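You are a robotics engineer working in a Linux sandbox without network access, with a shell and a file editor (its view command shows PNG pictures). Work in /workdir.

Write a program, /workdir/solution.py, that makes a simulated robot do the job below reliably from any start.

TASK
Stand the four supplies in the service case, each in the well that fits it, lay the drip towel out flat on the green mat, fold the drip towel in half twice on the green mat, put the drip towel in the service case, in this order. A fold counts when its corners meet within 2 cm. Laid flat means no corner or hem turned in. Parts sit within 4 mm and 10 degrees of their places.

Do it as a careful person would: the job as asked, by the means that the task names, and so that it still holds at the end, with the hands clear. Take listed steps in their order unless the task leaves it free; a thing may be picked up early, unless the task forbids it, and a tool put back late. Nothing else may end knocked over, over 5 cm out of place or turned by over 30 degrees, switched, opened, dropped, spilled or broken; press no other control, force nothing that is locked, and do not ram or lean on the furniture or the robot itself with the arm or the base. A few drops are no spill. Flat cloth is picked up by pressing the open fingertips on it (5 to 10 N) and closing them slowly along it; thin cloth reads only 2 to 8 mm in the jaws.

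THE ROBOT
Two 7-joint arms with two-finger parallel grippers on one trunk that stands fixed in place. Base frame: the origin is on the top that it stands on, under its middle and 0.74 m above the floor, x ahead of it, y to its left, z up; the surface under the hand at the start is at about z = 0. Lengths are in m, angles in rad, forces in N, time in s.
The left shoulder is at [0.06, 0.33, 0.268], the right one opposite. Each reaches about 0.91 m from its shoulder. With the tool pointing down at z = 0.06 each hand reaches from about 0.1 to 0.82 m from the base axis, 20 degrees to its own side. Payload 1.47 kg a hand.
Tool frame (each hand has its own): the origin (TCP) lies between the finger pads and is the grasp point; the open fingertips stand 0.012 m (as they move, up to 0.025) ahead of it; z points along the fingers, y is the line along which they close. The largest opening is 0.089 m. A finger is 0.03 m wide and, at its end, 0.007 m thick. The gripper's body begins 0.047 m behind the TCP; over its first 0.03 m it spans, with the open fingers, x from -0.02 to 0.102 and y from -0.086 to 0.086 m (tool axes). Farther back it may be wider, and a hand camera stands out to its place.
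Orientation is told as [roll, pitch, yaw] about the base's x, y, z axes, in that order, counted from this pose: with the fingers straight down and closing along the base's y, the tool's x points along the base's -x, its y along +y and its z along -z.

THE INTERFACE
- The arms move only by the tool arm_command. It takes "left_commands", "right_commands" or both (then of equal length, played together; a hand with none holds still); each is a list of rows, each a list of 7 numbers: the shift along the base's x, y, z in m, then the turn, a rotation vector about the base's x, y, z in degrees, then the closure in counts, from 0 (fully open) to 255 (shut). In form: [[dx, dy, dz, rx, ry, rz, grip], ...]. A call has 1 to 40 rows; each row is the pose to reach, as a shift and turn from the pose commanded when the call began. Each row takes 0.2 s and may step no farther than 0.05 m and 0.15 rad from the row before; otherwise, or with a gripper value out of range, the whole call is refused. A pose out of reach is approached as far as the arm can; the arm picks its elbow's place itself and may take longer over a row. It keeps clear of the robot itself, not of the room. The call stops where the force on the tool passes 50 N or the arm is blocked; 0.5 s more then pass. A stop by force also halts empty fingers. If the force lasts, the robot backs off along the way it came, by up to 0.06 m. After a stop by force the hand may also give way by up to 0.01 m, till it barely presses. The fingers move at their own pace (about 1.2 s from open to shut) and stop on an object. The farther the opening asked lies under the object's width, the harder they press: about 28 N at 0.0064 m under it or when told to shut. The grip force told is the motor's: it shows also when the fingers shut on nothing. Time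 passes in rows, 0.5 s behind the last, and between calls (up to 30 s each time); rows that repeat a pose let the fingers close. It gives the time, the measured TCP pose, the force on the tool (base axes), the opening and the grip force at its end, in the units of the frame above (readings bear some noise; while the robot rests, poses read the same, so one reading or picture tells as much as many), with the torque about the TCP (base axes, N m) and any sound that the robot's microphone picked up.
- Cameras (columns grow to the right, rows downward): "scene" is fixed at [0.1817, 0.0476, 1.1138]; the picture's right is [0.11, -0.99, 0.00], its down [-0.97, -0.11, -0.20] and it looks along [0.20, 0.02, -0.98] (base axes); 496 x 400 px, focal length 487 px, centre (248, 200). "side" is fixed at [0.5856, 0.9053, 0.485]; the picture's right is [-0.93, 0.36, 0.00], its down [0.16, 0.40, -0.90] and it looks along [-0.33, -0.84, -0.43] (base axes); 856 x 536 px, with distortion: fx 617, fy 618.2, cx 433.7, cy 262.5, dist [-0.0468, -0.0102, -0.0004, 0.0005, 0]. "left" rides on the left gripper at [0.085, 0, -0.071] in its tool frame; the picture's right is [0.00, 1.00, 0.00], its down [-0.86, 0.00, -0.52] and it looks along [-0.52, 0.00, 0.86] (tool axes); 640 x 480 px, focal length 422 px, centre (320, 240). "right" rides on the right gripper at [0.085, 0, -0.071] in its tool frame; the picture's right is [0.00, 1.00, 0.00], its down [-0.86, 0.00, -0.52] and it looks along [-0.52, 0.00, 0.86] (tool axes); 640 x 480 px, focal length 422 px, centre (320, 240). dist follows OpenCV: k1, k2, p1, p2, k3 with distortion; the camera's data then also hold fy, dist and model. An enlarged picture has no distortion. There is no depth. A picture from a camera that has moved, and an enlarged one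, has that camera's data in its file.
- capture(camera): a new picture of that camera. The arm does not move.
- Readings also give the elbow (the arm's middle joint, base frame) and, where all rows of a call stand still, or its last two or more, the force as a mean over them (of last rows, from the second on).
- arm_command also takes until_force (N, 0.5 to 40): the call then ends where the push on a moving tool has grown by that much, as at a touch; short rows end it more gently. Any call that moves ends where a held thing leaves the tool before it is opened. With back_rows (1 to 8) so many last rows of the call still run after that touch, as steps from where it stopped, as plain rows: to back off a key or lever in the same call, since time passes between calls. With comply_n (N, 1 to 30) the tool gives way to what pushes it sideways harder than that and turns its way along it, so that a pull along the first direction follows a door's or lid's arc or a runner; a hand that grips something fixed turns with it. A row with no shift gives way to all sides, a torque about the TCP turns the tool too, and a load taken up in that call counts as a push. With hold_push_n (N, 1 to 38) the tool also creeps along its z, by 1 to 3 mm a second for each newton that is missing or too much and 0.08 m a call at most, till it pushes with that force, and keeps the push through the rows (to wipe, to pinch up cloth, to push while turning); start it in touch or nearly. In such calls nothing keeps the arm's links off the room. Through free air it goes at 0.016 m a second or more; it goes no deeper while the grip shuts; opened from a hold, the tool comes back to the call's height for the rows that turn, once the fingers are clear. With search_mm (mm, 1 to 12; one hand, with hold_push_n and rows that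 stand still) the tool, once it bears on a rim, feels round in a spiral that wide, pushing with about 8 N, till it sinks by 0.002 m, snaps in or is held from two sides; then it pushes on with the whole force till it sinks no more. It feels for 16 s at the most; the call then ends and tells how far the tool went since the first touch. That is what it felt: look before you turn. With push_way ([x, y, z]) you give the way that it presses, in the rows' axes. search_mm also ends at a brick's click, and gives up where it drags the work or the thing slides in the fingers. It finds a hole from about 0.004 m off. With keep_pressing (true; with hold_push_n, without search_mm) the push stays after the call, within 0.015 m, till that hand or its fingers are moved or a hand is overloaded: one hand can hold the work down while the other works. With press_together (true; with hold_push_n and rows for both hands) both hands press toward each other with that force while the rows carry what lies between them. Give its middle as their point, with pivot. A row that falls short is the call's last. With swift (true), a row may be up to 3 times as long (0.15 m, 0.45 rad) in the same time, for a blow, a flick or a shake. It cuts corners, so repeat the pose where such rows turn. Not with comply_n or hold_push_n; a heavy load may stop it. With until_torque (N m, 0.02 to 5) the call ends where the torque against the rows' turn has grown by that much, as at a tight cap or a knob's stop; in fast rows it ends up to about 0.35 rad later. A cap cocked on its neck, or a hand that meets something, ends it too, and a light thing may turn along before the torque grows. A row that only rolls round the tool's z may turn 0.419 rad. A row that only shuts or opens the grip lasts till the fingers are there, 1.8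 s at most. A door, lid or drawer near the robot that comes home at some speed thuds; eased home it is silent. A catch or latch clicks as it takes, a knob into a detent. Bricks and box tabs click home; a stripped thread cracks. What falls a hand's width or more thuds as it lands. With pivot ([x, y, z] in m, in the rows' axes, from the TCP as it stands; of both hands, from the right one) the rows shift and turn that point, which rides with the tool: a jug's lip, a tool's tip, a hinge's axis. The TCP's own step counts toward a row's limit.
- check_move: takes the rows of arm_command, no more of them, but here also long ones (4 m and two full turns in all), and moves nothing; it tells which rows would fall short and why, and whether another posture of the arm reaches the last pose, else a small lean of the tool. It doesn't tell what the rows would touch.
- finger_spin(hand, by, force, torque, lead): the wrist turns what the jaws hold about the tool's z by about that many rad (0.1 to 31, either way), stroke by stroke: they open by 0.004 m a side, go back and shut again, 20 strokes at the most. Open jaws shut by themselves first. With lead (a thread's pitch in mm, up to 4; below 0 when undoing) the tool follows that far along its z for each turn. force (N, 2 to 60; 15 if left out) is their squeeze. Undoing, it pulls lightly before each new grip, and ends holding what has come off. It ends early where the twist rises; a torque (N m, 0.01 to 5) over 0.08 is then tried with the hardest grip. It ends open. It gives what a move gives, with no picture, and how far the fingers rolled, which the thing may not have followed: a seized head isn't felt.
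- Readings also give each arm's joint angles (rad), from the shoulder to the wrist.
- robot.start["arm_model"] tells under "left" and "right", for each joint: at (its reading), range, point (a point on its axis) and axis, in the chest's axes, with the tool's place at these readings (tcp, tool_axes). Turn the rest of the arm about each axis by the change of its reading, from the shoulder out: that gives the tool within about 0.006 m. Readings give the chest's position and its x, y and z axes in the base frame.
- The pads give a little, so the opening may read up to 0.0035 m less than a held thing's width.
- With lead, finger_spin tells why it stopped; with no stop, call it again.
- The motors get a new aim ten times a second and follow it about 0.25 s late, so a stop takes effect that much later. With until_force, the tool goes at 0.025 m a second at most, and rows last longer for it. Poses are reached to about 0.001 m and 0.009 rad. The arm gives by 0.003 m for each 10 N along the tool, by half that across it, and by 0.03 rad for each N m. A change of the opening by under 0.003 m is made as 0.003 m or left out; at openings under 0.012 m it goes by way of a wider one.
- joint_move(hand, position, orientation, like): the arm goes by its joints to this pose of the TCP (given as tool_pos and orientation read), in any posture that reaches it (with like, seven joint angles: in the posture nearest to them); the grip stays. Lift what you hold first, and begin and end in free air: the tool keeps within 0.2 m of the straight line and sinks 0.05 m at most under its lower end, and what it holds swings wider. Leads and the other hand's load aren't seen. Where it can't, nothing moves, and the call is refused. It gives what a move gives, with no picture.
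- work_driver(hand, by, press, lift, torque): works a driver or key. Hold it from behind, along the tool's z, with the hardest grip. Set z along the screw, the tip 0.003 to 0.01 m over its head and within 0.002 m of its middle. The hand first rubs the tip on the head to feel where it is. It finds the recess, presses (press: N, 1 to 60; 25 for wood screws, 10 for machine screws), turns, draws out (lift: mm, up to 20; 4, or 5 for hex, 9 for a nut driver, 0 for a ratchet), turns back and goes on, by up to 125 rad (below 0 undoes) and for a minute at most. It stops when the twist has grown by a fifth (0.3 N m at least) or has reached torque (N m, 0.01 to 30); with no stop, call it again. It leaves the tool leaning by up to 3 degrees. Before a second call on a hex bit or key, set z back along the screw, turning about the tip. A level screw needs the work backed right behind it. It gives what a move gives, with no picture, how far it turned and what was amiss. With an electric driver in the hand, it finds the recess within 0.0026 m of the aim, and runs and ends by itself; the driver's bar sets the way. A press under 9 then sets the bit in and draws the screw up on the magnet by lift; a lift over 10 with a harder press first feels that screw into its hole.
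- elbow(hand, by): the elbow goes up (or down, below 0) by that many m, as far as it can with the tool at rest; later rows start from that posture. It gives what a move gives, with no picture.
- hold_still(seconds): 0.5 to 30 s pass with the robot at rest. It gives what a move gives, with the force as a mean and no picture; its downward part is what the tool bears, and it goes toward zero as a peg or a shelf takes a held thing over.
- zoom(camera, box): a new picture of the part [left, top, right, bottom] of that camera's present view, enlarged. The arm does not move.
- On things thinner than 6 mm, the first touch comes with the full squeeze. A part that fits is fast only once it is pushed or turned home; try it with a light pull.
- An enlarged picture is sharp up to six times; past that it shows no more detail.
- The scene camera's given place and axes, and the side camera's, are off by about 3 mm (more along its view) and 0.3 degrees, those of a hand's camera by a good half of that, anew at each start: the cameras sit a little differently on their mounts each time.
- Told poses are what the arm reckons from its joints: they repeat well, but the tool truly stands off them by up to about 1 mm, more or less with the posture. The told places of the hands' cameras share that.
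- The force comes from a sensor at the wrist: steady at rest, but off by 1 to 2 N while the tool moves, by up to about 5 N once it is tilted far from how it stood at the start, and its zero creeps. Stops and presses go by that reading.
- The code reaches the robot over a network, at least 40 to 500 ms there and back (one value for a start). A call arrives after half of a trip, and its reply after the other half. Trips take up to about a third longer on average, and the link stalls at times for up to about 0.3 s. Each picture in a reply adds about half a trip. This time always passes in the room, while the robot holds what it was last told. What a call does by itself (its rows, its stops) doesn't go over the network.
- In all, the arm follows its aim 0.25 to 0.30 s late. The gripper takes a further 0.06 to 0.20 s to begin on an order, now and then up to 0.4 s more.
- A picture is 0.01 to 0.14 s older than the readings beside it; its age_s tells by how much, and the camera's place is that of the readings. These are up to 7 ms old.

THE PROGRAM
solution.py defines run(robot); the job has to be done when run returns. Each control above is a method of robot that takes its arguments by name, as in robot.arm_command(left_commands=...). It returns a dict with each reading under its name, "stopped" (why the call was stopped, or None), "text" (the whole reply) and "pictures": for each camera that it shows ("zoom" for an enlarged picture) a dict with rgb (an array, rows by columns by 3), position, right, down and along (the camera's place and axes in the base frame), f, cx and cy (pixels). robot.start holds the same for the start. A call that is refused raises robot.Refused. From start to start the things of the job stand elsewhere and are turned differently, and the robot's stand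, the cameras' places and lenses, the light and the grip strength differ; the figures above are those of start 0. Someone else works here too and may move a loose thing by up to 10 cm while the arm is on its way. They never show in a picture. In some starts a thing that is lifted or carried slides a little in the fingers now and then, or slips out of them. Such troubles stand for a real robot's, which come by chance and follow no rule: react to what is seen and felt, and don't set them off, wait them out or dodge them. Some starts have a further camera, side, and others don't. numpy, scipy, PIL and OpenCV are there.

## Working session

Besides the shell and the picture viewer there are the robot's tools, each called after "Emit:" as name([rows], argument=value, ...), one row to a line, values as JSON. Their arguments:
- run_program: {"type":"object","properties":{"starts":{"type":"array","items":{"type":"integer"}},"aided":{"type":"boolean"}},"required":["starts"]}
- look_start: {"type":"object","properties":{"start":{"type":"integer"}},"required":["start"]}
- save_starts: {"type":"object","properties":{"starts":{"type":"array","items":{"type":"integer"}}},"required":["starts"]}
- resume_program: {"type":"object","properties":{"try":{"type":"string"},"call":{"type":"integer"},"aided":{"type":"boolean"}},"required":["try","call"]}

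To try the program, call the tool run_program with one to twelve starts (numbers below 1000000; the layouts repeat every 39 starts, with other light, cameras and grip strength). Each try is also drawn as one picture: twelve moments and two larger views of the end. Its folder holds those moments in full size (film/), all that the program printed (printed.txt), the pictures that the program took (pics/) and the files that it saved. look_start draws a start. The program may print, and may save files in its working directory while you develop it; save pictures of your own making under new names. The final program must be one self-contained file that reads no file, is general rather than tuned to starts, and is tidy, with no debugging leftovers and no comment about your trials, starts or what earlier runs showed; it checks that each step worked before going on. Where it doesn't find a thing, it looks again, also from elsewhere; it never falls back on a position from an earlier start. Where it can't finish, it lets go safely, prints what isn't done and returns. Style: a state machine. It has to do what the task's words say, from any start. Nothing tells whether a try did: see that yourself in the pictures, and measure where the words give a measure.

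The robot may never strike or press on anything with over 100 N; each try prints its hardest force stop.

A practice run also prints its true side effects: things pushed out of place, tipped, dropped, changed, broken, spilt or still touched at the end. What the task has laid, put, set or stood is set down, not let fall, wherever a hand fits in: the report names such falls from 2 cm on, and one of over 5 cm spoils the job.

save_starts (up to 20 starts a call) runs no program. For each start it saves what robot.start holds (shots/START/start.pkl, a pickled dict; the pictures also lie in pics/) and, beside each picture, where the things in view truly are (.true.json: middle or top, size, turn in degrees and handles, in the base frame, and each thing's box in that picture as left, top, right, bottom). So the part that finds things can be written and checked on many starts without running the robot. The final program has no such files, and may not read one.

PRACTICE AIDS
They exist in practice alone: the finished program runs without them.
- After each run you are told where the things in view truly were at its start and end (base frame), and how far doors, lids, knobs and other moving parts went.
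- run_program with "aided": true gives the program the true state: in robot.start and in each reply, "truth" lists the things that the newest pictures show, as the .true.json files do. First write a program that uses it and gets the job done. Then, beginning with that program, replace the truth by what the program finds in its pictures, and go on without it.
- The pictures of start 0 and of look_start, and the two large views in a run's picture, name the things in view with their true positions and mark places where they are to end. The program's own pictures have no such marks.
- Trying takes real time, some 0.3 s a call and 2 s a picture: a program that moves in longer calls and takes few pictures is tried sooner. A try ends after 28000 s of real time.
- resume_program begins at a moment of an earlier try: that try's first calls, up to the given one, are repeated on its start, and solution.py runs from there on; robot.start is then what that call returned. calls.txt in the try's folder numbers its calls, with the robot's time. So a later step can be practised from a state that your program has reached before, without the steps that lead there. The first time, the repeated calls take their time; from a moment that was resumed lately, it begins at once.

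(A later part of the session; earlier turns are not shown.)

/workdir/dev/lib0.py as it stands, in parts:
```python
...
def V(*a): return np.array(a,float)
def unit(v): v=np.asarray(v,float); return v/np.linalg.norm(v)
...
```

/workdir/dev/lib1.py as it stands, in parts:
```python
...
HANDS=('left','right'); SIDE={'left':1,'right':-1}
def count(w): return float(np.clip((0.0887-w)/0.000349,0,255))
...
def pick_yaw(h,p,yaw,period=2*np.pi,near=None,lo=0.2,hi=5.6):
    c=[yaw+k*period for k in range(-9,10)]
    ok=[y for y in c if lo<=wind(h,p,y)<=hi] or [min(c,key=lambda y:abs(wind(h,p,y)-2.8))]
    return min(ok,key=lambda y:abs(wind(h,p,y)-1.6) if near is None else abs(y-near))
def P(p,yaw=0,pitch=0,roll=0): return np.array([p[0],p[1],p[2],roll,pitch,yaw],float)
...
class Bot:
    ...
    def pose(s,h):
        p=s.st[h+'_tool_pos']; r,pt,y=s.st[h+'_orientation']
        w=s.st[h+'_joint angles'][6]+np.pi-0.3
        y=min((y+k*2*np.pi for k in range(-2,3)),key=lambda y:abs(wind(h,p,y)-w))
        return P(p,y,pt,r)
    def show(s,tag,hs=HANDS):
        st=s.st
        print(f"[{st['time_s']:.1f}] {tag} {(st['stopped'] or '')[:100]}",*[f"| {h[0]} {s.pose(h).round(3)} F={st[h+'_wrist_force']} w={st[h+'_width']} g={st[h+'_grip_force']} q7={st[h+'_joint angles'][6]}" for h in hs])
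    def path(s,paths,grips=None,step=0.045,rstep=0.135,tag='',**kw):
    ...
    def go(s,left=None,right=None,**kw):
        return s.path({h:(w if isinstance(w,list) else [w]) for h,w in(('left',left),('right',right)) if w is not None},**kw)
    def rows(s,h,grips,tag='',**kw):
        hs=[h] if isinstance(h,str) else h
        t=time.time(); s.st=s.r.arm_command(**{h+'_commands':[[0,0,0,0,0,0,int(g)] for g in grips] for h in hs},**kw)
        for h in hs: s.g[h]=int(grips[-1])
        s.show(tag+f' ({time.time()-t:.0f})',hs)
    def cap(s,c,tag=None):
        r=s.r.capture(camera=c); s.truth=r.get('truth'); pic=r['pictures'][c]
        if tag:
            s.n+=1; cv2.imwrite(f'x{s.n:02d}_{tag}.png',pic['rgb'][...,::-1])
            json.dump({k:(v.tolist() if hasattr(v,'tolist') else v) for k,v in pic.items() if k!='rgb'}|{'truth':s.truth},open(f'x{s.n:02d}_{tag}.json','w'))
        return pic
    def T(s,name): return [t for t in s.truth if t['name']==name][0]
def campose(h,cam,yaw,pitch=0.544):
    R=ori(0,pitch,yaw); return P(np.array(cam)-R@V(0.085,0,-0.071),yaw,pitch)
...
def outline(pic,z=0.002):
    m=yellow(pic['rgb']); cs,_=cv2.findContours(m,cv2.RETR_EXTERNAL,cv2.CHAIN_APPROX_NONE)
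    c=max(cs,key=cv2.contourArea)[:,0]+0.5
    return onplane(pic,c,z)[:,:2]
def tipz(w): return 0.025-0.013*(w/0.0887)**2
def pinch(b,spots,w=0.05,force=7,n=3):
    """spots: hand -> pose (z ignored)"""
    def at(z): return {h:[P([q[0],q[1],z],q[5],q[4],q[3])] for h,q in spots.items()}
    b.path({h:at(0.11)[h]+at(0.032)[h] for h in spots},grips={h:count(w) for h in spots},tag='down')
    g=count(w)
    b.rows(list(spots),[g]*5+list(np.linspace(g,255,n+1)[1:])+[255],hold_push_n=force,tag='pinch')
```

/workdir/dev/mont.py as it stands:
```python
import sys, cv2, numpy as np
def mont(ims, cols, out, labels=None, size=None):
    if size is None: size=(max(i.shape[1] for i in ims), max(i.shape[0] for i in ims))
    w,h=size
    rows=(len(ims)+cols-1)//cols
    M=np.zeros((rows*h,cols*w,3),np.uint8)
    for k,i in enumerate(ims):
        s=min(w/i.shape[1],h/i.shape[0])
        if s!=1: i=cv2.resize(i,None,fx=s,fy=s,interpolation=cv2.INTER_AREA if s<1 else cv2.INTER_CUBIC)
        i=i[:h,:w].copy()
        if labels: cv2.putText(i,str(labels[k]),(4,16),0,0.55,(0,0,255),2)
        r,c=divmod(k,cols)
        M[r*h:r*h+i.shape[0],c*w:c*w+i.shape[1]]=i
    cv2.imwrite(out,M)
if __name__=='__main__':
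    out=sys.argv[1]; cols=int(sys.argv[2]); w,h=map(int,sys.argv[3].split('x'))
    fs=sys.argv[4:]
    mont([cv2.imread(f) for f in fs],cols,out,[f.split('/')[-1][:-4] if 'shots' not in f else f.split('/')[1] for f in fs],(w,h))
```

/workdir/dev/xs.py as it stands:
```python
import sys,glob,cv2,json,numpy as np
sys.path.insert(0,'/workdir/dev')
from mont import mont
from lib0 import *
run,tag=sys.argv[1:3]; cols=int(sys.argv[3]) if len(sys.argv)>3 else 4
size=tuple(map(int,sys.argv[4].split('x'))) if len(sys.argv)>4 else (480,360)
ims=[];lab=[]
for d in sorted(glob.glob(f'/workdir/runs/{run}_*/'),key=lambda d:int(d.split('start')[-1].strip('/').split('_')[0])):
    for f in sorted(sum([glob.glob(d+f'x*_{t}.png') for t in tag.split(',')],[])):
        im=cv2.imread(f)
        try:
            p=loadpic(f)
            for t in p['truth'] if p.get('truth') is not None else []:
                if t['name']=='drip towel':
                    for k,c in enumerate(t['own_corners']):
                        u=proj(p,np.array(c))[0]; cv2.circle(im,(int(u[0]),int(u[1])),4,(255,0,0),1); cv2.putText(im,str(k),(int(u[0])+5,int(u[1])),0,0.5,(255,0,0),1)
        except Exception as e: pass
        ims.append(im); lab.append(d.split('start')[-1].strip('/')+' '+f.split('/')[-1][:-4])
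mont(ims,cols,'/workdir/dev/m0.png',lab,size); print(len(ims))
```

View /workdir/dev/m1.png

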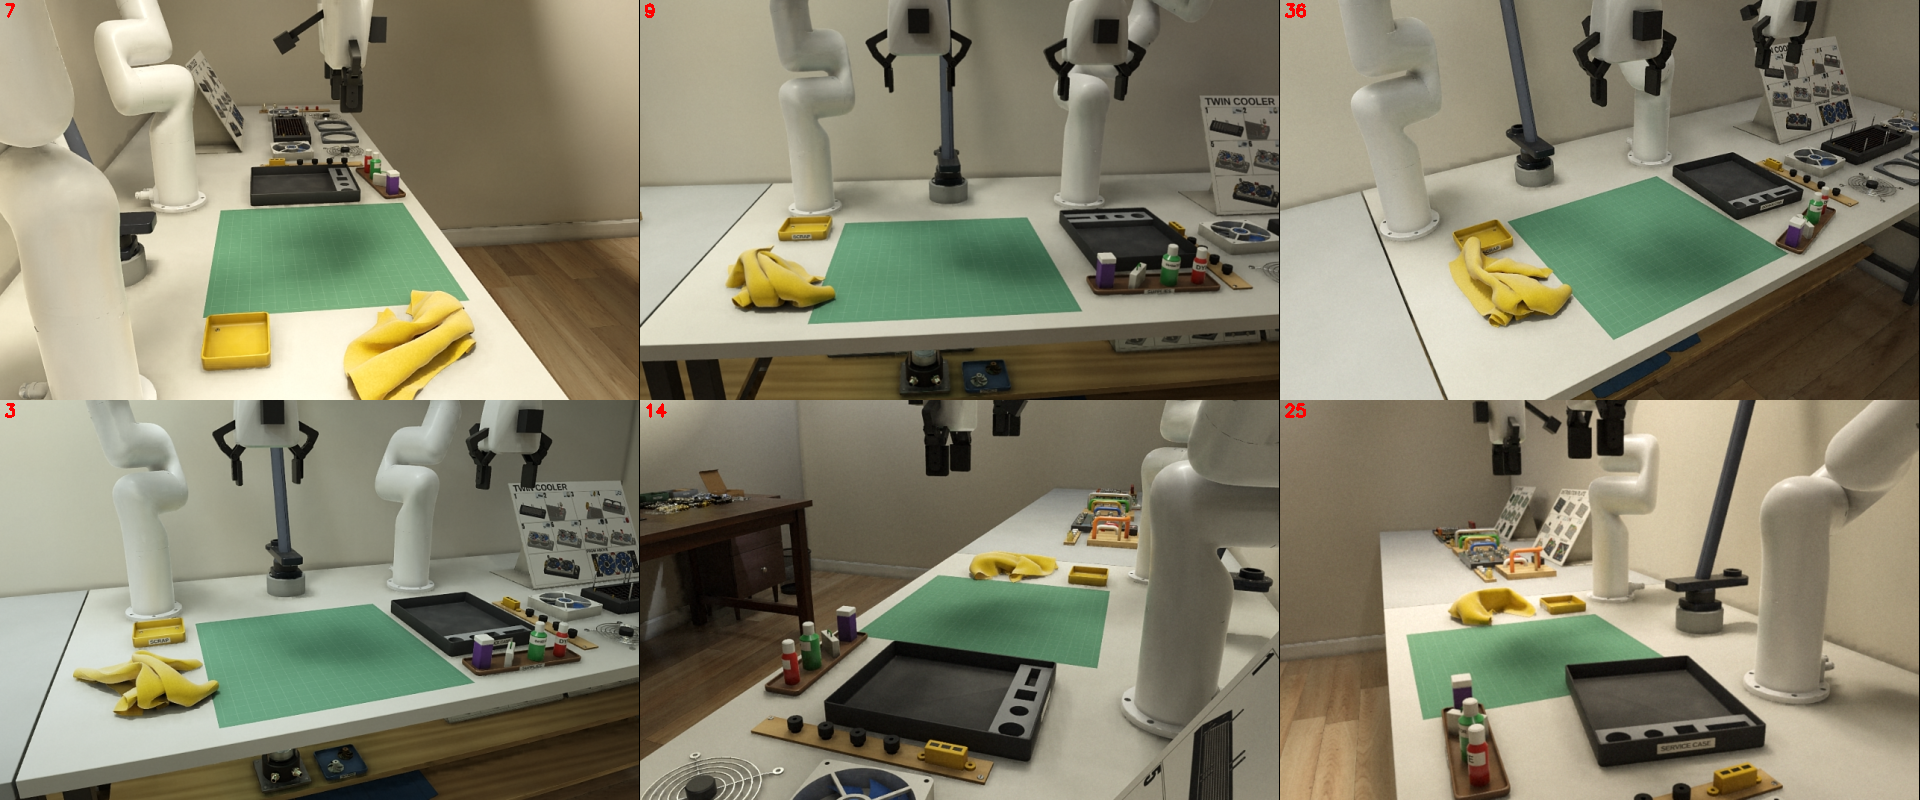

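```bash
cd /workdir
python3 - <<'E'
import re
s=open('/workdir/dev/lib1.py').read()
s=s.replace("""        print(f"[{st['time_s']:.1f}] {tag}""","""        log(f"[{st['time_s']:.1f}] {tag}""").replace("""q7={st[h+'_joint angles'][6]}" for h in hs])""","""q={np.round(st[h+'_joint angles'],1)} e={np.round(st[h+'_elbow'],2)}" for h in hs])
        extra=[l for l in st['text'].split('\\n') if not l.startswith(('left','right','chest','time','stopped'))]
        if extra: log('     ',extra)""")
s=s.replace("HANDS=(","def log(*a):\n    with open('log.txt','a') as f: print(*a,file=f)\nHANDS=(",1)
s=s[:s.index('def pinch')]+'''
def pinch(b,spots,w=0.05,force=7,mode=0):
    def at(z): return {h:[P([q[0],q[1],z],q[5],q[4],q[3])] for h,q in spots.items()}
    b.path({h:at(0.11)[h]+at(0.03)[h] for h in spots},grips={h:count(w) for h in spots},tag='down')
    g=count(w); hs=list(spots)
    if mode==0:
        b.rows(hs,[g]*4+[255,255],hold_push_n=force,tag='pinch0')
    elif mode==1:
        b.rows(hs,[g]*4+[(g+215)/2,215],hold_push_n=force,tag='pinch1')
        b.path({h:[b.pose(h)+V(0,0,0.003,0,0,0)] for h in hs},tag='ease')
        b.rows(hs,[255,255],tag='shut')
    elif mode==2:
        b.rows(hs,[g]*4+[(g+215)/2,215,255],hold_push_n=force,tag='pinch2')
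    b.path({h:[b.pose(h)+V(0,0,0.05,0,0,0)] for h in hs},tag='up')
def swing(b,h,z):
    d=z-b.st[h+'_elbow'][2]
    if d<-0.01: b.st=b.r.elbow(hand=h,by=float(d)); b.show('elbow',[h])
'''
open('/workdir/dev/lib1.py','w').write(s)
E
cat > solution.py <<'E'
import sys,os; sys.path.insert(0,'/workdir/dev')
from lib1 import *
def run(robot):
    S=int(os.getcwd().split('start')[-1]); mode=S%3
    b=Bot(robot)
    c=np.array(b.T('drip towel')['centre']); M=np.array(b.T('green mat')['top'])
    swing(b,'right',0.48)
    cam=[c[0]+0.02,c[1],0.42]
    lp=V(0.42,M[1]+0.40,0.3)
    b.go(right=campose('right',cam,pick_yaw('right',cam,-np.pi/2)),left=P(lp,pick_yaw('left',lp,np.pi/2)))
    o=outline(b.cap('right','start')); o=o[o[:,0]>M[0]-0.08]
    p=o[np.argmax(np.linalg.norm(o-c[:2],axis=1))]
    near=o[np.linalg.norm(o-p,axis=1)<0.04]; d=unit(near.mean(0)-p)
    q=p+d*0.02
    yaw=pick_yaw('right',q,np.arctan2(d[1],d[0])-np.pi/2,np.pi)
    pinch(b,{'right':P([*q,0],yaw)},mode=mode)
    y2=pick_yaw('right',M,yaw+(np.pi/2-np.arctan2(d[1],d[0])),near=yaw)
    X=M[0]+0.05
    b.go(right=[P([max(q[0],0.38),q[1],0.25],yaw),P([X,M[1]-0.05,0.48],y2),P([X,M[1]+0.15,0.47],y2)])
    b.go(right=[P([X,M[1]+0.15,0.44],y2),P([X,M[1]-0.12,0.28],y2),P([X,M[1]-0.42,0.04],y2)],step=0.04)
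    cam=[X,M[1]-0.1,0.45]
    b.go(left=campose('left',cam,pick_yaw('left',cam,0),0.45))
    o=outline(b.cap('left','kite')); A=b.pose('right')
    # Q: on the outline, some way from the tip
    o=o[o[:,1]>A[1]+0.08]
    k=np.argmax(np.linalg.norm(o-A[:2],axis=1)); tip=o[k]; ax=unit(tip-A[:2]); nx=V(-ax[1],ax[0])
    r=np.linalg.norm(o-tip,axis=1); cand=np.where((r>0.11)&(r<0.19))[0]
    k=cand[np.argmax(np.abs((o[cand]-tip)@nx))]; Q=o[k]
    near=o[np.linalg.norm(o-Q,axis=1)<0.035]; t=np.linalg.svd(near-near.mean(0))[2][0]; d=V(-t[1],t[0]); d*=np.sign(d@((tip+A[:2])/2-Q))
    q=Q+d*0.012
    yaw=pick_yaw('left',q,np.arctan2(d[1],d[0])-np.pi/2,np.pi)
    log('Q',Q,d)
    pinch(b,{'left':P([*q,0],yaw)},mode=mode)
    D=np.linalg.norm(b.pose('left')[:2]-A[:2])
    X=M[0]+0.17; Y=M[1]-0.03
    L=P([X,Y+D/2,0.36],yaw); R=P([X,Y-D/2,0.36],y2)
    l0,r0=b.pose('left'),b.pose('right'); l0[2]=r0[2]=0.2
    b.go(left=[l0,L],right=[r0,R],tag='raise')
    b.go(left=L+V(0,.06,0,0,0,0),right=R-V(0,.06,0,0,0,0),step=0.003,until_force=2.0,tag='taut')
    L,R=b.pose('left'),b.pose('right'); log('span',L[1]-R[1])
    b.cap('side','tent')
    def at(x,z): return V(x-X,0,z-0.36,0,0,0)
    way=[at(X,0.33),at(M[0]+0.02,0.22),at(M[0]-0.15,0.035)]
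    b.go(left=[L+w for w in way],right=[R+w for w in way],step=0.035,tag='lay')
    b.rows(HANDS,[count(0.04)]*2)
    b.go(left=b.pose('left')+V(0.03,0.04,0.1,0,0,0),right=b.pose('right')+V(0.03,-0.04,0.1,0,0,0))
    cam=[M[0]+0.02,M[1]-0.03,0.5]
    b.go(left=campose('left',cam,pick_yaw('left',cam,0)),right=P([0.42,M[1]-0.4,0.3],y2),grips={'left':0})
    b.cap('left','laid')
E
```

```text
(no output)
```

Emit:
run_program(starts=[0,1,2,3,4,5,6,7,8], aided=true)

```text
start 0: the program crashed; ended at 25 s after 10 calls; force stops 0; side effects: drip towel is still touched; picture: runs/006_start0/film.png
truly, at the start (base frame, m): service case middle [0.318, 0.353, 0.015], turned -75.0 degrees; inhibitor bottle middle [0.541, 0.398, 0.04], turned 104.0 degrees; dye dropper middle [0.529, 0.448, 0.036], turned 104.0 degrees; test strip tub middle [0.568, 0.288, 0.032], turned 104.0 degrees; power bridge middle [0.555, 0.343, 0.024], turned 154.0 degrees; drip towel middle [0.413, -0.248, 0.019], its own corners [[0.484, -0.247, 0.001], [0.403, -0.164, 0.001], [0.355, -0.176, 0.001], [0.382, -0.396, 0.002]], 29% lying open; green mat top [0.37, 0.015, 0.0], turned -90.0 degrees; service case top [0.342, 0.359, 0.004], turned -75.0 degrees; brown supply tray middle [0.548, 0.371, 0.005], turned 104.0 degrees; fan nut middle [0.488, 0.52, 0.012], turned -90.0 degrees; fan nut middle [0.446, 0.52, 0.012], turned -90.0 degrees; fan nut middle [0.404, 0.52, 0.012], turned -90.0 degrees; fan nut middle [0.362, 0.52, 0.012], turned -90.0 degrees; finger guard middle [0.51, 0.645, 0.008], turned 95.0 degrees; fan hub middle [0.298, 0.52, 0.014], turned 90.0 degrees; radiator fan middle [0.345, 0.635, 0.013], turned 94.0 degrees
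truly, at the end (base frame, m): service case middle [0.318, 0.353, 0.015], turned -75.0 degrees; inhibitor bottle middle [0.541, 0.398, 0.04], turned 104.0 degrees; dye dropper middle [0.529, 0.448, 0.036], turned 104.0 degrees; test strip tub middle [0.568, 0.288, 0.032], turned 104.0 degrees; power bridge middle [0.555, 0.343, 0.024], turned 154.0 degrees; drip towel middle [0.411, 0.047, 0.277], its own corners [[0.416, -0.018, 0.21], [0.414, 0.097, 0.079], [0.4, -0.018, 0.227], [0.421, 0.073, 0.45]], 15% lying open; green mat top [0.37, 0.015, 0.0], turned -90.0 degrees; service case top [0.342, 0.359, 0.004], turned -75.0 degrees; brown supply tray middle [0.548, 0.371, 0.005], turned 104.0 degrees
Traceback (most recent call last):
  File "solution.py", line 26, in run
    k=np.argmax(np.linalg.norm(o-A[:2],axis=1)); tip=o[k]; ax=unit(tip-A[:2]); nx=V(-ax[1],ax[0])
ValueError: attempt to get argmax of an empty sequence

start 1: the program ran to its end; ended at 61 s after 25 calls; force stops 1, the hardest at 50 N; side effects: none; picture: runs/006_start1/film.png
truly, at the start (base frame, m): service case middle [0.297, 0.148, 0.015], turned 117.0 degrees; inhibitor bottle middle [0.552, 0.167, 0.04], turned 99.0 degrees; dye dropper middle [0.545, 0.218, 0.036], turned 99.0 degrees; test strip tub middle [0.569, 0.055, 0.032], turned 99.0 degrees; power bridge middle [0.561, 0.112, 0.024], turned 149.0 degrees; drip towel middle [0.468, -0.461, 0.019], its own corners [[0.523, -0.518, 0.003], [0.503, -0.407, 0.001], [0.443, -0.357, 0.003], [0.333, -0.539, 0.001]], 28% lying open; green mat top [0.37, -0.185, 0.0], turned -90.0 degrees; service case top [0.275, 0.137, 0.004], turned 117.0 degrees; brown supply tray middle [0.557, 0.139, 0.005],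 turned 99.0 degrees; fan nut middle [0.362, 0.32, 0.012], turned -90.0 degrees; fan nut middle [0.404, 0.32, 0.012], turned -90.0 degrees; fan nut middle [0.446, 0.32, 0.012], turned -90.0 degrees; fan hub middle [0.298, 0.32, 0.014], turned 90.0 degrees; fan nut middle [0.488, 0.32, 0.012], turned -90.0 degrees
truly, at the end (base frame, m): service case middle [0.285, 0.14, 0.015], turned 114.0 degrees; inhibitor bottle middle [0.552, 0.167, 0.04], turned 99.0 degrees; dye dropper middle [0.545, 0.218, 0.036], turned 99.0 degrees; test strip tub middle [0.569, 0.055, 0.032], turned 99.0 degrees; power bridge middle [0.561, 0.112, 0.024], turned 149.0 degrees; drip towel middle [0.384, -0.467, 0.013], its own corners [[0.405, -0.519, 0.004], [0.552, -0.377, 0.003], [0.429, -0.447, 0.009], [0.22, -0.512, 0.012]], 44% lying open; green mat top [0.37, -0.185, 0.0], turned -90.0 degrees; service case top [0.262, 0.13, 0.004], turned 114.0 degrees

start 2: the program ran to its end; ended at 57 s after 21 calls; force stops 0; side effects: none; picture: runs/006_start2/film.png
truly, at the start (base frame, m): service case middle [0.29, 0.319, 0.015], turned 76.0 degrees; inhibitor bottle middle [0.55, 0.309, 0.04], turned 96.0 degrees; dye dropper middle [0.544, 0.361, 0.036], turned 96.0 degrees; test strip tub middle [0.561, 0.197, 0.032], turned 96.0 degrees; power bridge middle [0.555, 0.253, 0.024], turned 146.0 degrees; drip towel middle [0.427, -0.332, 0.018], its own corners [[0.493, -0.332, 0.001], [0.421, -0.263, 0.001], [0.376, -0.252, 0.001], [0.389, -0.46, 0.002]], 27% lying open; green mat top [0.37, -0.035, 0.0], turned -90.0 degrees; service case top [0.266, 0.325, 0.004], turned 76.0 degrees; brown supply tray middle [0.552, 0.281, 0.005], turned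 96.0 degrees; fan nut middle [0.446, 0.47, 0.012], turned -90.0 degrees; fan nut middle [0.404, 0.47, 0.012], turned -90.0 degrees; fan nut middle [0.488, 0.47, 0.012], turned -90.0 degrees; fan nut middle [0.362, 0.47, 0.012], turned -90.0 degrees; fan hub middle [0.298, 0.47, 0.014], turned 90.0 degrees; radiator fan middle [0.345, 0.585, 0.013], turned 94.0 degrees; finger guard middle [0.51, 0.595, 0.008], turned 95.0 degrees
truly, at the end (base frame, m): service case middle [0.29, 0.319, 0.015], turned 76.0 degrees; inhibitor bottle middle [0.55, 0.309, 0.04], turned 96.0 degrees; dye dropper middle [0.544, 0.361, 0.036], turned 96.0 degrees; test strip tub middle [0.561, 0.197, 0.032], turned 96.0 degrees; power bridge middle [0.555, 0.253, 0.024], turned 146.0 degrees; drip towel middle [0.27, -0.066, 0.004], its own corners [[0.344, 0.048, 0.005], [0.352, 0.111, 0.001], [0.384, -0.202, 0.002], [0.273, -0.234, 0.001]], 58% lying open; green mat top [0.37, -0.035, 0.0], turned -90.0 degrees; service case top [0.266, 0.325, 0.004], turned 76.0 degrees; brown supply tray middle [0.552, 0.281, 0.005], turned 96.0 degrees; fan hub middle [0.298, 0.47, 0.014], turned 90.0 degrees; fan nut middle [0.362, 0.47, 0.012], turned -90.0 degrees; fan nut middle [0.404, 0.47, 0.012], turned -90.0 degrees; fan nut middle [0.446, 0.47, 0.012], turned -90.0 degrees; fan nut middle [0.488, 0.47, 0.012], turned -90.0 degrees

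start 3: the program ran to its end; ended at 78 s after 24 calls; force stops 0; side effects: none; picture: runs/006_start3/film.png
truly, at the start (base frame, m): service case middle [0.355, 0.29, 0.015], turned 90.0 degrees; inhibitor bottle middle [0.544, 0.329, 0.04], turned 87.0 degrees; dye dropper middle [0.548, 0.38, 0.036], turned 87.0 degrees; test strip tub middle [0.538, 0.216, 0.032], turned 87.0 degrees; power bridge middle [0.541, 0.273, 0.024], turned 137.0 degrees; drip towel middle [0.438, -0.34, 0.019], its own corners [[0.513, -0.349, 0.001], [0.444, -0.267, 0.001], [0.37, -0.248, 0.001], [0.362, -0.46, 0.001]], 28% lying open; green mat top [0.37, -0.035, 0.0], turned -90.0 degrees; service case top [0.331, 0.29, 0.004], turned 90.0 degrees; brown supply tray middle [0.543, 0.301, 0.005], turned 87.0 degrees; fan nut middle [0.446, 0.47, 0.012], turned -90.0 degrees; fan nut middle [0.488, 0.47, 0.012], turned -90.0 degrees; fan nut middle [0.404, 0.47, 0.012], turned -90.0 degrees; fan nut middle [0.362, 0.47, 0.012], turned -90.0 degrees; fan hub middle [0.298, 0.47, 0.014], turned 90.0 degrees; radiator fan middle [0.345, 0.585, 0.013], turned 94.0 degrees; finger guard middle [0.51, 0.595, 0.008], turned 95.0 degrees
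truly, at the end (base frame, m): service case middle [0.355, 0.29, 0.015], turned 90.0 degrees; inhibitor bottle middle [0.544, 0.329, 0.04], turned 87.0 degrees; dye dropper middle [0.548, 0.38, 0.036], turned 87.0 degrees; test strip tub middle [0.538, 0.216, 0.032], turned 87.0 degrees; power bridge middle [0.541, 0.273, 0.024], turned 137.0 degrees; drip towel middle [0.362, -0.255, 0.014], its own corners [[0.488, -0.354, 0.001], [0.466, -0.183, 0.005], [0.292, -0.318, 0.001], [0.237, -0.285, 0.021]], 37% lying open; green mat top [0.37, -0.035, 0.0], turned -90.0 degrees; service case top [0.331, 0.29, 0.004], turned 90.0 degrees; drain valve middle [0.31, -0.74, 0.024], turned -90.0 degrees

start 4: the program ran to its end; ended at 60 s after 25 calls; force stops 0; side effects: none; picture: runs/006_start4/film.png
truly, at the start (base frame, m): service case middle [0.332, 0.338, 0.015], turned -152.0 degrees; inhibitor bottle middle [0.541, 0.366, 0.04], turned 95.0 degrees; dye dropper middle [0.536, 0.418, 0.036], turned 95.0 degrees; test strip tub middle [0.55, 0.253, 0.032], turned 95.0 degrees; power bridge middle [0.546, 0.31, 0.024], turned 145.0 degrees; drip towel middle [0.405, -0.298, 0.02], its own corners [[0.458, -0.345, 0.001], [0.438, -0.245, 0.001], [0.395, -0.196, 0.001], [0.272, -0.372, 0.001]], 27% lying open; green mat top [0.37, 0.015, 0.0], turned -90.0 degrees; service case top [0.343, 0.316, 0.004], turned -152.0 degrees; brown supply tray middle [0.543, 0.338, 0.005], turned 95.0 degrees; fan nut middle [0.404, 0.52, 0.012], turned -90.0 degrees; fan nut middle [0.446, 0.52, 0.012], turned -90.0 degrees; fan nut middle [0.362, 0.52, 0.012], turned -90.0 degrees; fan nut middle [0.488, 0.52, 0.012], turned -90.0 degrees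; fan hub middle [0.298, 0.52, 0.014], turned 90.0 degrees; radiator fan middle [0.345, 0.635, 0.013], turned 94.0 degrees
truly, at the end (base frame, m): service case middle [0.332, 0.338, 0.015], turned -152.0 degrees; inhibitor bottle middle [0.541, 0.366, 0.04], turned 95.0 degrees; dye dropper middle [0.536, 0.418, 0.036], turned 95.0 degrees; test strip tub middle [0.55, 0.253, 0.032], turned 95.0 degrees; power bridge middle [0.546, 0.31, 0.024], turned 145.0 degrees; drip towel middle [0.321, -0.252, 0.013], its own corners [[0.454, -0.281, 0.012], [0.469, -0.346, 0.007], [0.261, -0.147, 0.001], [0.238, -0.295, 0.007]], 37% lying open; green mat top [0.37, 0.015, 0.0], turned -90.0 degrees; service case top [0.343, 0.316, 0.004], turned -152.0 degrees

start 5: the program crashed; ended at 29 s after 10 calls; force stops 0; side effects: drip towel is still touched; picture: runs/006_start5/film.png
truly, at the start (base frame, m): service case middle [0.355, 0.39, 0.015], turned 90.0 degrees; inhibitor bottle middle [0.565, 0.437, 0.04], turned 92.0 degrees; dye dropper middle [0.563, 0.489, 0.036], turned 92.0 degrees; test strip tub middle [0.569, 0.324, 0.032], turned 92.0 degrees; power bridge middle [0.567, 0.381, 0.024], turned 142.0 degrees; drip towel middle [0.423, -0.249, 0.018], its own corners [[0.495, -0.252, 0.001], [0.419, -0.181, 0.001], [0.374, -0.168, 0.001], [0.338, -0.386, 0.001]], 30% lying open; green mat top [0.37, 0.065, 0.0], turned -90.0 degrees; service case top [0.331, 0.39, 0.004], turned 90.0 degrees; brown supply tray middle [0.566, 0.409, 0.005], turned 92.0 degrees; fan nut middle [0.362, 0.57, 0.012], turned -90.0 degrees; fan nut middle [0.404, 0.57, 0.012], turned -90.0 degrees; fan hub middle [0.298, 0.57, 0.014], turned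 90.0 degrees; fan nut middle [0.446, 0.57, 0.012], turned -90.0 degrees; fan nut middle [0.488, 0.57, 0.012], turned -90.0 degrees
truly, at the end (base frame, m): service case middle [0.355, 0.39, 0.015], turned 90.0 degrees; inhibitor bottle middle [0.565, 0.437, 0.04], turned 92.0 degrees; dye dropper middle [0.563, 0.489, 0.036], turned 92.0 degrees; test strip tub middle [0.569, 0.324, 0.032], turned 92.0 degrees; power bridge middle [0.567, 0.381, 0.024], turned 142.0 degrees; drip towel middle [0.427, 0.054, 0.27], its own corners [[0.403, 0.072, 0.213], [0.462, 0.09, 0.071], [0.341, 0.078, 0.198], [0.426, 0.065, 0.449]], 13% lying open; green mat top [0.37, 0.065, 0.0], turned -90.0 degrees; service case top [0.331, 0.39, 0.004], turned 90.0 degrees
Traceback (most recent call last):
  File "solution.py", line 26, in run
    k=np.argmax(np.linalg.norm(o-A[:2],axis=1)); tip=o[k]; ax=unit(tip-A[:2]); nx=V(-ax[1],ax[0])
ValueError: attempt to get argmax of an empty sequence

start 6: the program crashed; ended at 23 s after 10 calls; force stops 0; side effects: drip towel is still touched; picture: runs/006_start6/film.png
truly, at the start (base frame, m): service case middle [0.331, 0.337, 0.015], turned 78.0 degrees; inhibitor bottle middle [0.548, 0.366, 0.04], turned 80.0 degrees; dye dropper middle [0.557, 0.417, 0.036], turned 80.0 degrees; test strip tub middle [0.529, 0.254, 0.032], turned 80.0 degrees; power bridge middle [0.539, 0.31, 0.024], turned 130.0 degrees; drip towel middle [0.398, -0.267, 0.02], its own corners [[0.468, -0.282, 0.001], [0.403, -0.196, 0.001], [0.37, -0.17, 0.001], [0.31, -0.383, 0.004]], 28% lying open; green mat top [0.37, 0.015, 0.0], turned -90.0 degrees; service case top [0.307, 0.342, 0.004], turned 78.0 degrees; brown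 supply tray middle [0.543, 0.338, 0.005], turned 80.0 degrees; fan nut middle [0.404, 0.52, 0.012], turned -90.0 degrees; fan nut middle [0.362, 0.52, 0.012], turned -90.0 degrees; fan nut middle [0.446, 0.52, 0.012], turned -90.0 degrees; fan hub middle [0.298, 0.52, 0.014], turned 90.0 degrees; fan nut middle [0.488, 0.52, 0.012], turned -90.0 degrees
truly, at the end (base frame, m): service case middle [0.331, 0.337, 0.015], turned 78.0 degrees; inhibitor bottle middle [0.548, 0.366, 0.04], turned 80.0 degrees; dye dropper middle [0.557, 0.417, 0.036], turned 80.0 degrees; test strip tub middle [0.529, 0.254, 0.032], turned 80.0 degrees; power bridge middle [0.539, 0.31, 0.024], turned 130.0 degrees; drip towel middle [0.423, 0.049, 0.266], its own corners [[0.391, 0.048, 0.21], [0.425, 0.09, 0.065], [0.353, 0.066, 0.2], [0.42, 0.078, 0.453]], 12% lying open; green mat top [0.37, 0.015, 0.0], turned -90.0 degrees; service case top [0.307, 0.342, 0.004], turned 78.0 degrees; brown supply tray middle [0.543, 0.338, 0.005], turned 80.0 degrees
Traceback (most recent call last):
  File "solution.py", line 26, in run
    k=np.argmax(np.linalg.norm(o-A[:2],axis=1)); tip=o[k]; ax=unit(tip-A[:2]); nx=V(-ax[1],ax[0])
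ValueError: attempt to get argmax of an empty sequence

start 7: the program crashed; ended at 30 s after 12 calls; force stops 1, the hardest at 63 N; side effects: drip towel is still touched; picture: runs/006_start7/film.png
truly, at the start (base frame, m): service case middle [0.355, 0.39, 0.015], turned 90.0 degrees; inhibitor bottle middle [0.548, 0.437, 0.04], turned 99.0 degrees; dye dropper middle [0.54, 0.488, 0.036], turned 99.0 degrees; test strip tub middle [0.567, 0.325, 0.032], turned 99.0 degrees; power bridge middle [0.557, 0.382, 0.024], turned 149.0 degrees; drip towel middle [0.47, -0.244, 0.019], its own corners [[0.535, -0.249, 0.001], [0.468, -0.167, 0.001], [0.426, -0.16, 0.001], [0.395, -0.387, 0.001]], 28% lying open; green mat top [0.37, 0.065, 0.0], turned -90.0 degrees; service case top [0.331, 0.39, 0.004], turned 90.0 degrees; brown supply tray middle [0.553, 0.409, 0.005], turned 99.0 degrees; fan nut middle [0.404, 0.57, 0.012], turned -90.0 degrees; fan nut middle [0.446, 0.57, 0.012], turned -90.0 degrees; fan nut middle [0.362, 0.57, 0.012], turned -90.0 degrees; fan nut middle [0.488, 0.57, 0.012], turned -90.0 degrees; fan hub middle [0.298, 0.57, 0.014], turned 90.0 degrees
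truly, at the end (base frame, m): service case middle [0.355, 0.39, 0.015], turned 90.0 degrees; inhibitor bottle middle [0.548, 0.437, 0.04], turned 99.0 degrees; dye dropper middle [0.54, 0.488, 0.036], turned 99.0 degrees; test strip tub middle [0.567, 0.325, 0.032], turned 99.0 degrees; power bridge middle [0.557, 0.382, 0.024], turned 149.0 degrees; drip towel middle [0.41, 0.053, 0.285], its own corners [[0.401, 0.038, 0.182], [0.358, 0.073, 0.089], [0.428, 0.072, 0.258], [0.473, 0.037, 0.462]], 15% lying open; green mat top [0.37, 0.065, 0.0], turned -90.0 degrees; service case top [0.331, 0.39, 0.004], turned 90.0 degrees
Traceback (most recent call last):
  File "solution.py", line 26, in run
    k=np.argmax(np.linalg.norm(o-A[:2],axis=1)); tip=o[k]; ax=unit(tip-A[:2]); nx=V(-ax[1],ax[0])
ValueError: attempt to get argmax of an empty sequence

start 8: the program crashed; ended at 26 s after 10 calls; force stops 0; side effects: drip towel is still touched; picture: runs/006_start8/film.png
truly, at the start (base frame, m): service case middle [0.355, 0.34, 0.015], turned 90.0 degrees; inhibitor bottle middle [0.569, 0.374, 0.04], turned 92.0 degrees; dye dropper middle [0.567, 0.426, 0.036], turned 92.0 degrees; test strip tub middle [0.573, 0.261, 0.032], turned 92.0 degrees; power bridge middle [0.571, 0.318, 0.024], turned 142.0 degrees; drip towel middle [0.407, -0.294, 0.02], its own corners [[0.46, -0.341, 0.001], [0.435, -0.236, 0.001], [0.395, -0.198, 0.001], [0.277, -0.39, 0.002]], 30% lying open; green mat top [0.37, 0.015, 0.0], turned -90.0 degrees; service case top [0.331, 0.34, 0.004], turned 90.0 degrees; brown supply tray middle [0.57, 0.346, 0.005], turned 92.0 degrees; fan nut middle [0.446, 0.52, 0.012], turned -90.0 degrees; fan nut middle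 [0.404, 0.52, 0.012], turned -90.0 degrees; fan nut middle [0.488, 0.52, 0.012], turned -90.0 degrees; fan nut middle [0.362, 0.52, 0.012], turned -90.0 degrees; fan hub middle [0.298, 0.52, 0.014], turned 90.0 degrees; radiator fan middle [0.345, 0.635, 0.013], turned 94.0 degrees; finger guard middle [0.51, 0.645, 0.008], turned 95.0 degrees
truly, at the end (base frame, m): service case middle [0.355, 0.34, 0.015], turned 90.0 degrees; inhibitor bottle middle [0.569, 0.374, 0.04], turned 92.0 degrees; dye dropper middle [0.567, 0.426, 0.036], turned 92.0 degrees; test strip tub middle [0.573, 0.261, 0.032], turned 92.0 degrees; power bridge middle [0.571, 0.318, 0.024], turned 142.0 degrees; drip towel middle [0.419, 0.031, 0.269], its own corners [[0.505, 0.049, 0.205], [0.382, -0.026, 0.079], [0.42, 0.046, 0.192], [0.429, 0.064, 0.441]], 16% lying open; green mat top [0.37, 0.015, 0.0], turned -90.0 degrees; service case top [0.331, 0.34, 0.004], turned 90.0 degrees; brown supply tray middle [0.57, 0.346, 0.005], turned 92.0 degrees
Traceback (most recent call last):
  File "solution.py", line 26, in run
    k=np.argmax(np.linalg.norm(o-A[:2],axis=1)); tip=o[k]; ax=unit(tip-A[:2]); nx=V(-ax[1],ax[0])
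ValueError: attempt to get argmax of an empty sequence
```

```bash
cd /workdir; python3 dev/xs.py 006 kite,laid 6 330x248; cat runs/006_start0/log.txt | cut -c1-330; grep -h -E "up |span|taut" runs/006_start*/log.txt | sed -E 's/q=[^e]*e=\[[^]]*\]//g; s/\[[^]]*\] F/F/g' | cut -c1-230
```

```text
13
[2.6] elbow  | r [ 0.45  -0.109  0.254  0.     0.     0.   ] F=[0.0, 0.0, 0.1] w=0.0887 g=0.0 q=[ 2.2 -0.8 -1.3  2.  -0.8  1.5 -2. ] e=[ 0.22 -0.47  0.48]
[6.2]  (4)  | l [ 0.42   0.415  0.3    0.002 -0.002  1.571] F=[0.1, -0.1, -0.1] w=0.0887 g=0.2 q=[ 1.  -0.7 -0.9  2.2 -0.6  1.5 -1.3] e=[0.   0.5  0.51] | r [ 0.432 -0.285  0.316  0.002  0.545 -1.571] F=[0.0, -0.2, 0.0] w=0.0887 g=0.0 q=[ 1.3 -1.  -1.   2.2 -0.3  1.3 -1.1] e=[ 0.04 -0.57  0.45]
[10.3] down (6)  | r [ 0.376 -0.376  0.03  -0.003 -0.005 -2.917] F=[-0.3, 0.3, 0.0] w=0.0499 g=0.0 q=[ 1.1 -0.1 -1.3  2.8 -0.3  0.4 -0.2] e=[ 0.1  -0.37  0.56]
[14.1] pinch0 (15)  | r [ 0.379 -0.375  0.026 -0.007  0.    -2.91 ] F=[0.7, 0.5, 4.1] w=0.0025 g=27.7 q=[ 1.2 -0.1 -1.4  2.8 -0.2  0.4 -0.2] e=[ 0.1  -0.36  0.56]
[15.4] up (7)  | r [ 0.377 -0.376  0.075 -0.007 -0.001 -2.911] F=[0.0, 0.0, 0.0] w=0.0025 g=27.8 q=[ 0.8 -0.4 -1.1  2.7 -0.5  0.7  0. ] e=[ 0.04 -0.42  0.55]
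[19.9]  (24)  | r [ 0.419  0.072  0.474  0.007  0.004 -3.14 ] F=[0.3, -0.1, -0.2] w=0.0025 g=27.7 q=[ 0.9  0.6 -0.2  0.4  0.1  2.1  0.8] e=[ 0.2  -0.17  0.47]
[21.1]  (5)  | r [ 0.419  0.077  0.472  0.005  0.004 -3.14 ] F=[0.0, 0.0, 0.0] w=0.0025 g=28.1 q=[ 0.9  0.6 -0.2  0.4  0.1  2.1  0.8] e=[ 0.2  -0.17  0.47]
[24.2]  (14)  | l [ 0.45   0.097  0.329 -0.014  0.288  0.565] F=[-0.2, 5.2, -5.1] w=0.0887 g=0.0 q=[ 2.3 -0.8 -1.3  1.7 -0.5  1.6 -1.6] e=[0.23 0.45 0.48]
[15.4] up (7)  | r F=[0.0, 0.0, 0.0] w=0.0025 g=27.8 
[20.0] up (5)  | r F=[0.1, -0.1, 0.0] w=0.0028 g=4.3 
[40.8] up (4)  | l F=[-0.1, -0.4, -0.2] w=0.0 g=23.3 
[50.2] taut (18)  | l F=[0.0, -0.3, 0.0] w=0.0 g=22.7  | r F=[-0.1, 0.4, -0.1] w=0.0028 g=4.2 
span 0.4868
      ['the right forearm leant on something, up to 72 N', 'hardest press of base, trunk or arm so far: 69 N', 'stops so far: 2, the hardest at 50 N']
      ['the right forearm leant on something, up to 13 N', 'hardest press of base, trunk or arm so far: 69 N', 'stops so far: 2, the hardest at 50 N']
[15.9] up (6)  | r F=[-0.2, -0.1, 0.2] w=0.0029 g=10.0 
[42.2] up (6)  | l F=[-0.3, 0.0, 0.3] w=0.0029 g=7.3 
[47.8] taut (7) stopped in row 6 (right hand): the force on the tool changed by as much as was asked; the commanded  | l F=[-0.3, -1.8, 0.0] w=0.0029 g=7.4  | r F=[0.0, 1.6, 0.0] w=0.0029 g=9.2 
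span 0.2928
      ['the left upper arm leant on something, up to 54 N', 'hardest press of base, trunk or arm so far: 54 N', 'stops so far: 1']
      ['the left upper arm leant on something, up to 56 N', 'hardest press of base, trunk or arm so far: 56 N', 'stops so far: 2']
[13.8] up (8)  | r F=[0.3, 0.0, -0.2] w=0.0044 g=17.0 
[34.9] up (5)  | l F=[0.1, -0.2, -0.2] w=0.0 g=20.8 
[45.4] taut (34)  | l F=[0.1, -0.2, 0.0] w=0.0 g=20.7  | r F=[-0.1, -0.1, -0.1] w=0.0044 g=16.9 
[54.0] taut (29)  | l F=[0.0, -0.1, -0.2] w=0.0 g=20.1  | r F=[-0.1, 0.0, -0.3] w=0.0044 g=17.2 
[62.7] taut (24)  | l F=[0.2, -0.2, 0.0] w=0.0 g=20.7  | r F=[0.2, -0.1, -0.3] w=0.0044 g=16.6 
[65.9] taut (10)  | l F=[-0.1, -0.2, 0.0] w=0.0 g=20.7  | r F=[0.1, 0.0, -0.1] w=0.0044 g=16.5 
span 0.40090000000000003
[17.5] up (7)  | r F=[0.1, -0.4, -0.3] w=0.0031 g=26.8 
[36.8] up (6)  | l F=[0.1, 0.2, 0.2] w=0.0 g=21.8 
[45.7] taut (19)  | l F=[0.0, -0.2, -0.2] w=0.0 g=22.4  | r F=[0.0, 0.1, 0.2] w=0.0031 g=27.0 
span 0.4327
[19.4] up (5)  | r F=[0.0, 0.0, -0.2] w=0.0027 g=9.3 
[13.7] up (6)  | r F=[-0.2, -0.1, 0.2] w=0.0028 g=27.9 
[20.2] up (6)  | r F=[0.0, -0.4, -0.4] w=0.0027 g=8.0 
[17.1] up (6)  | r F=[-0.2, 0.0, 0.4] w=0.0026 g=4.0 
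```

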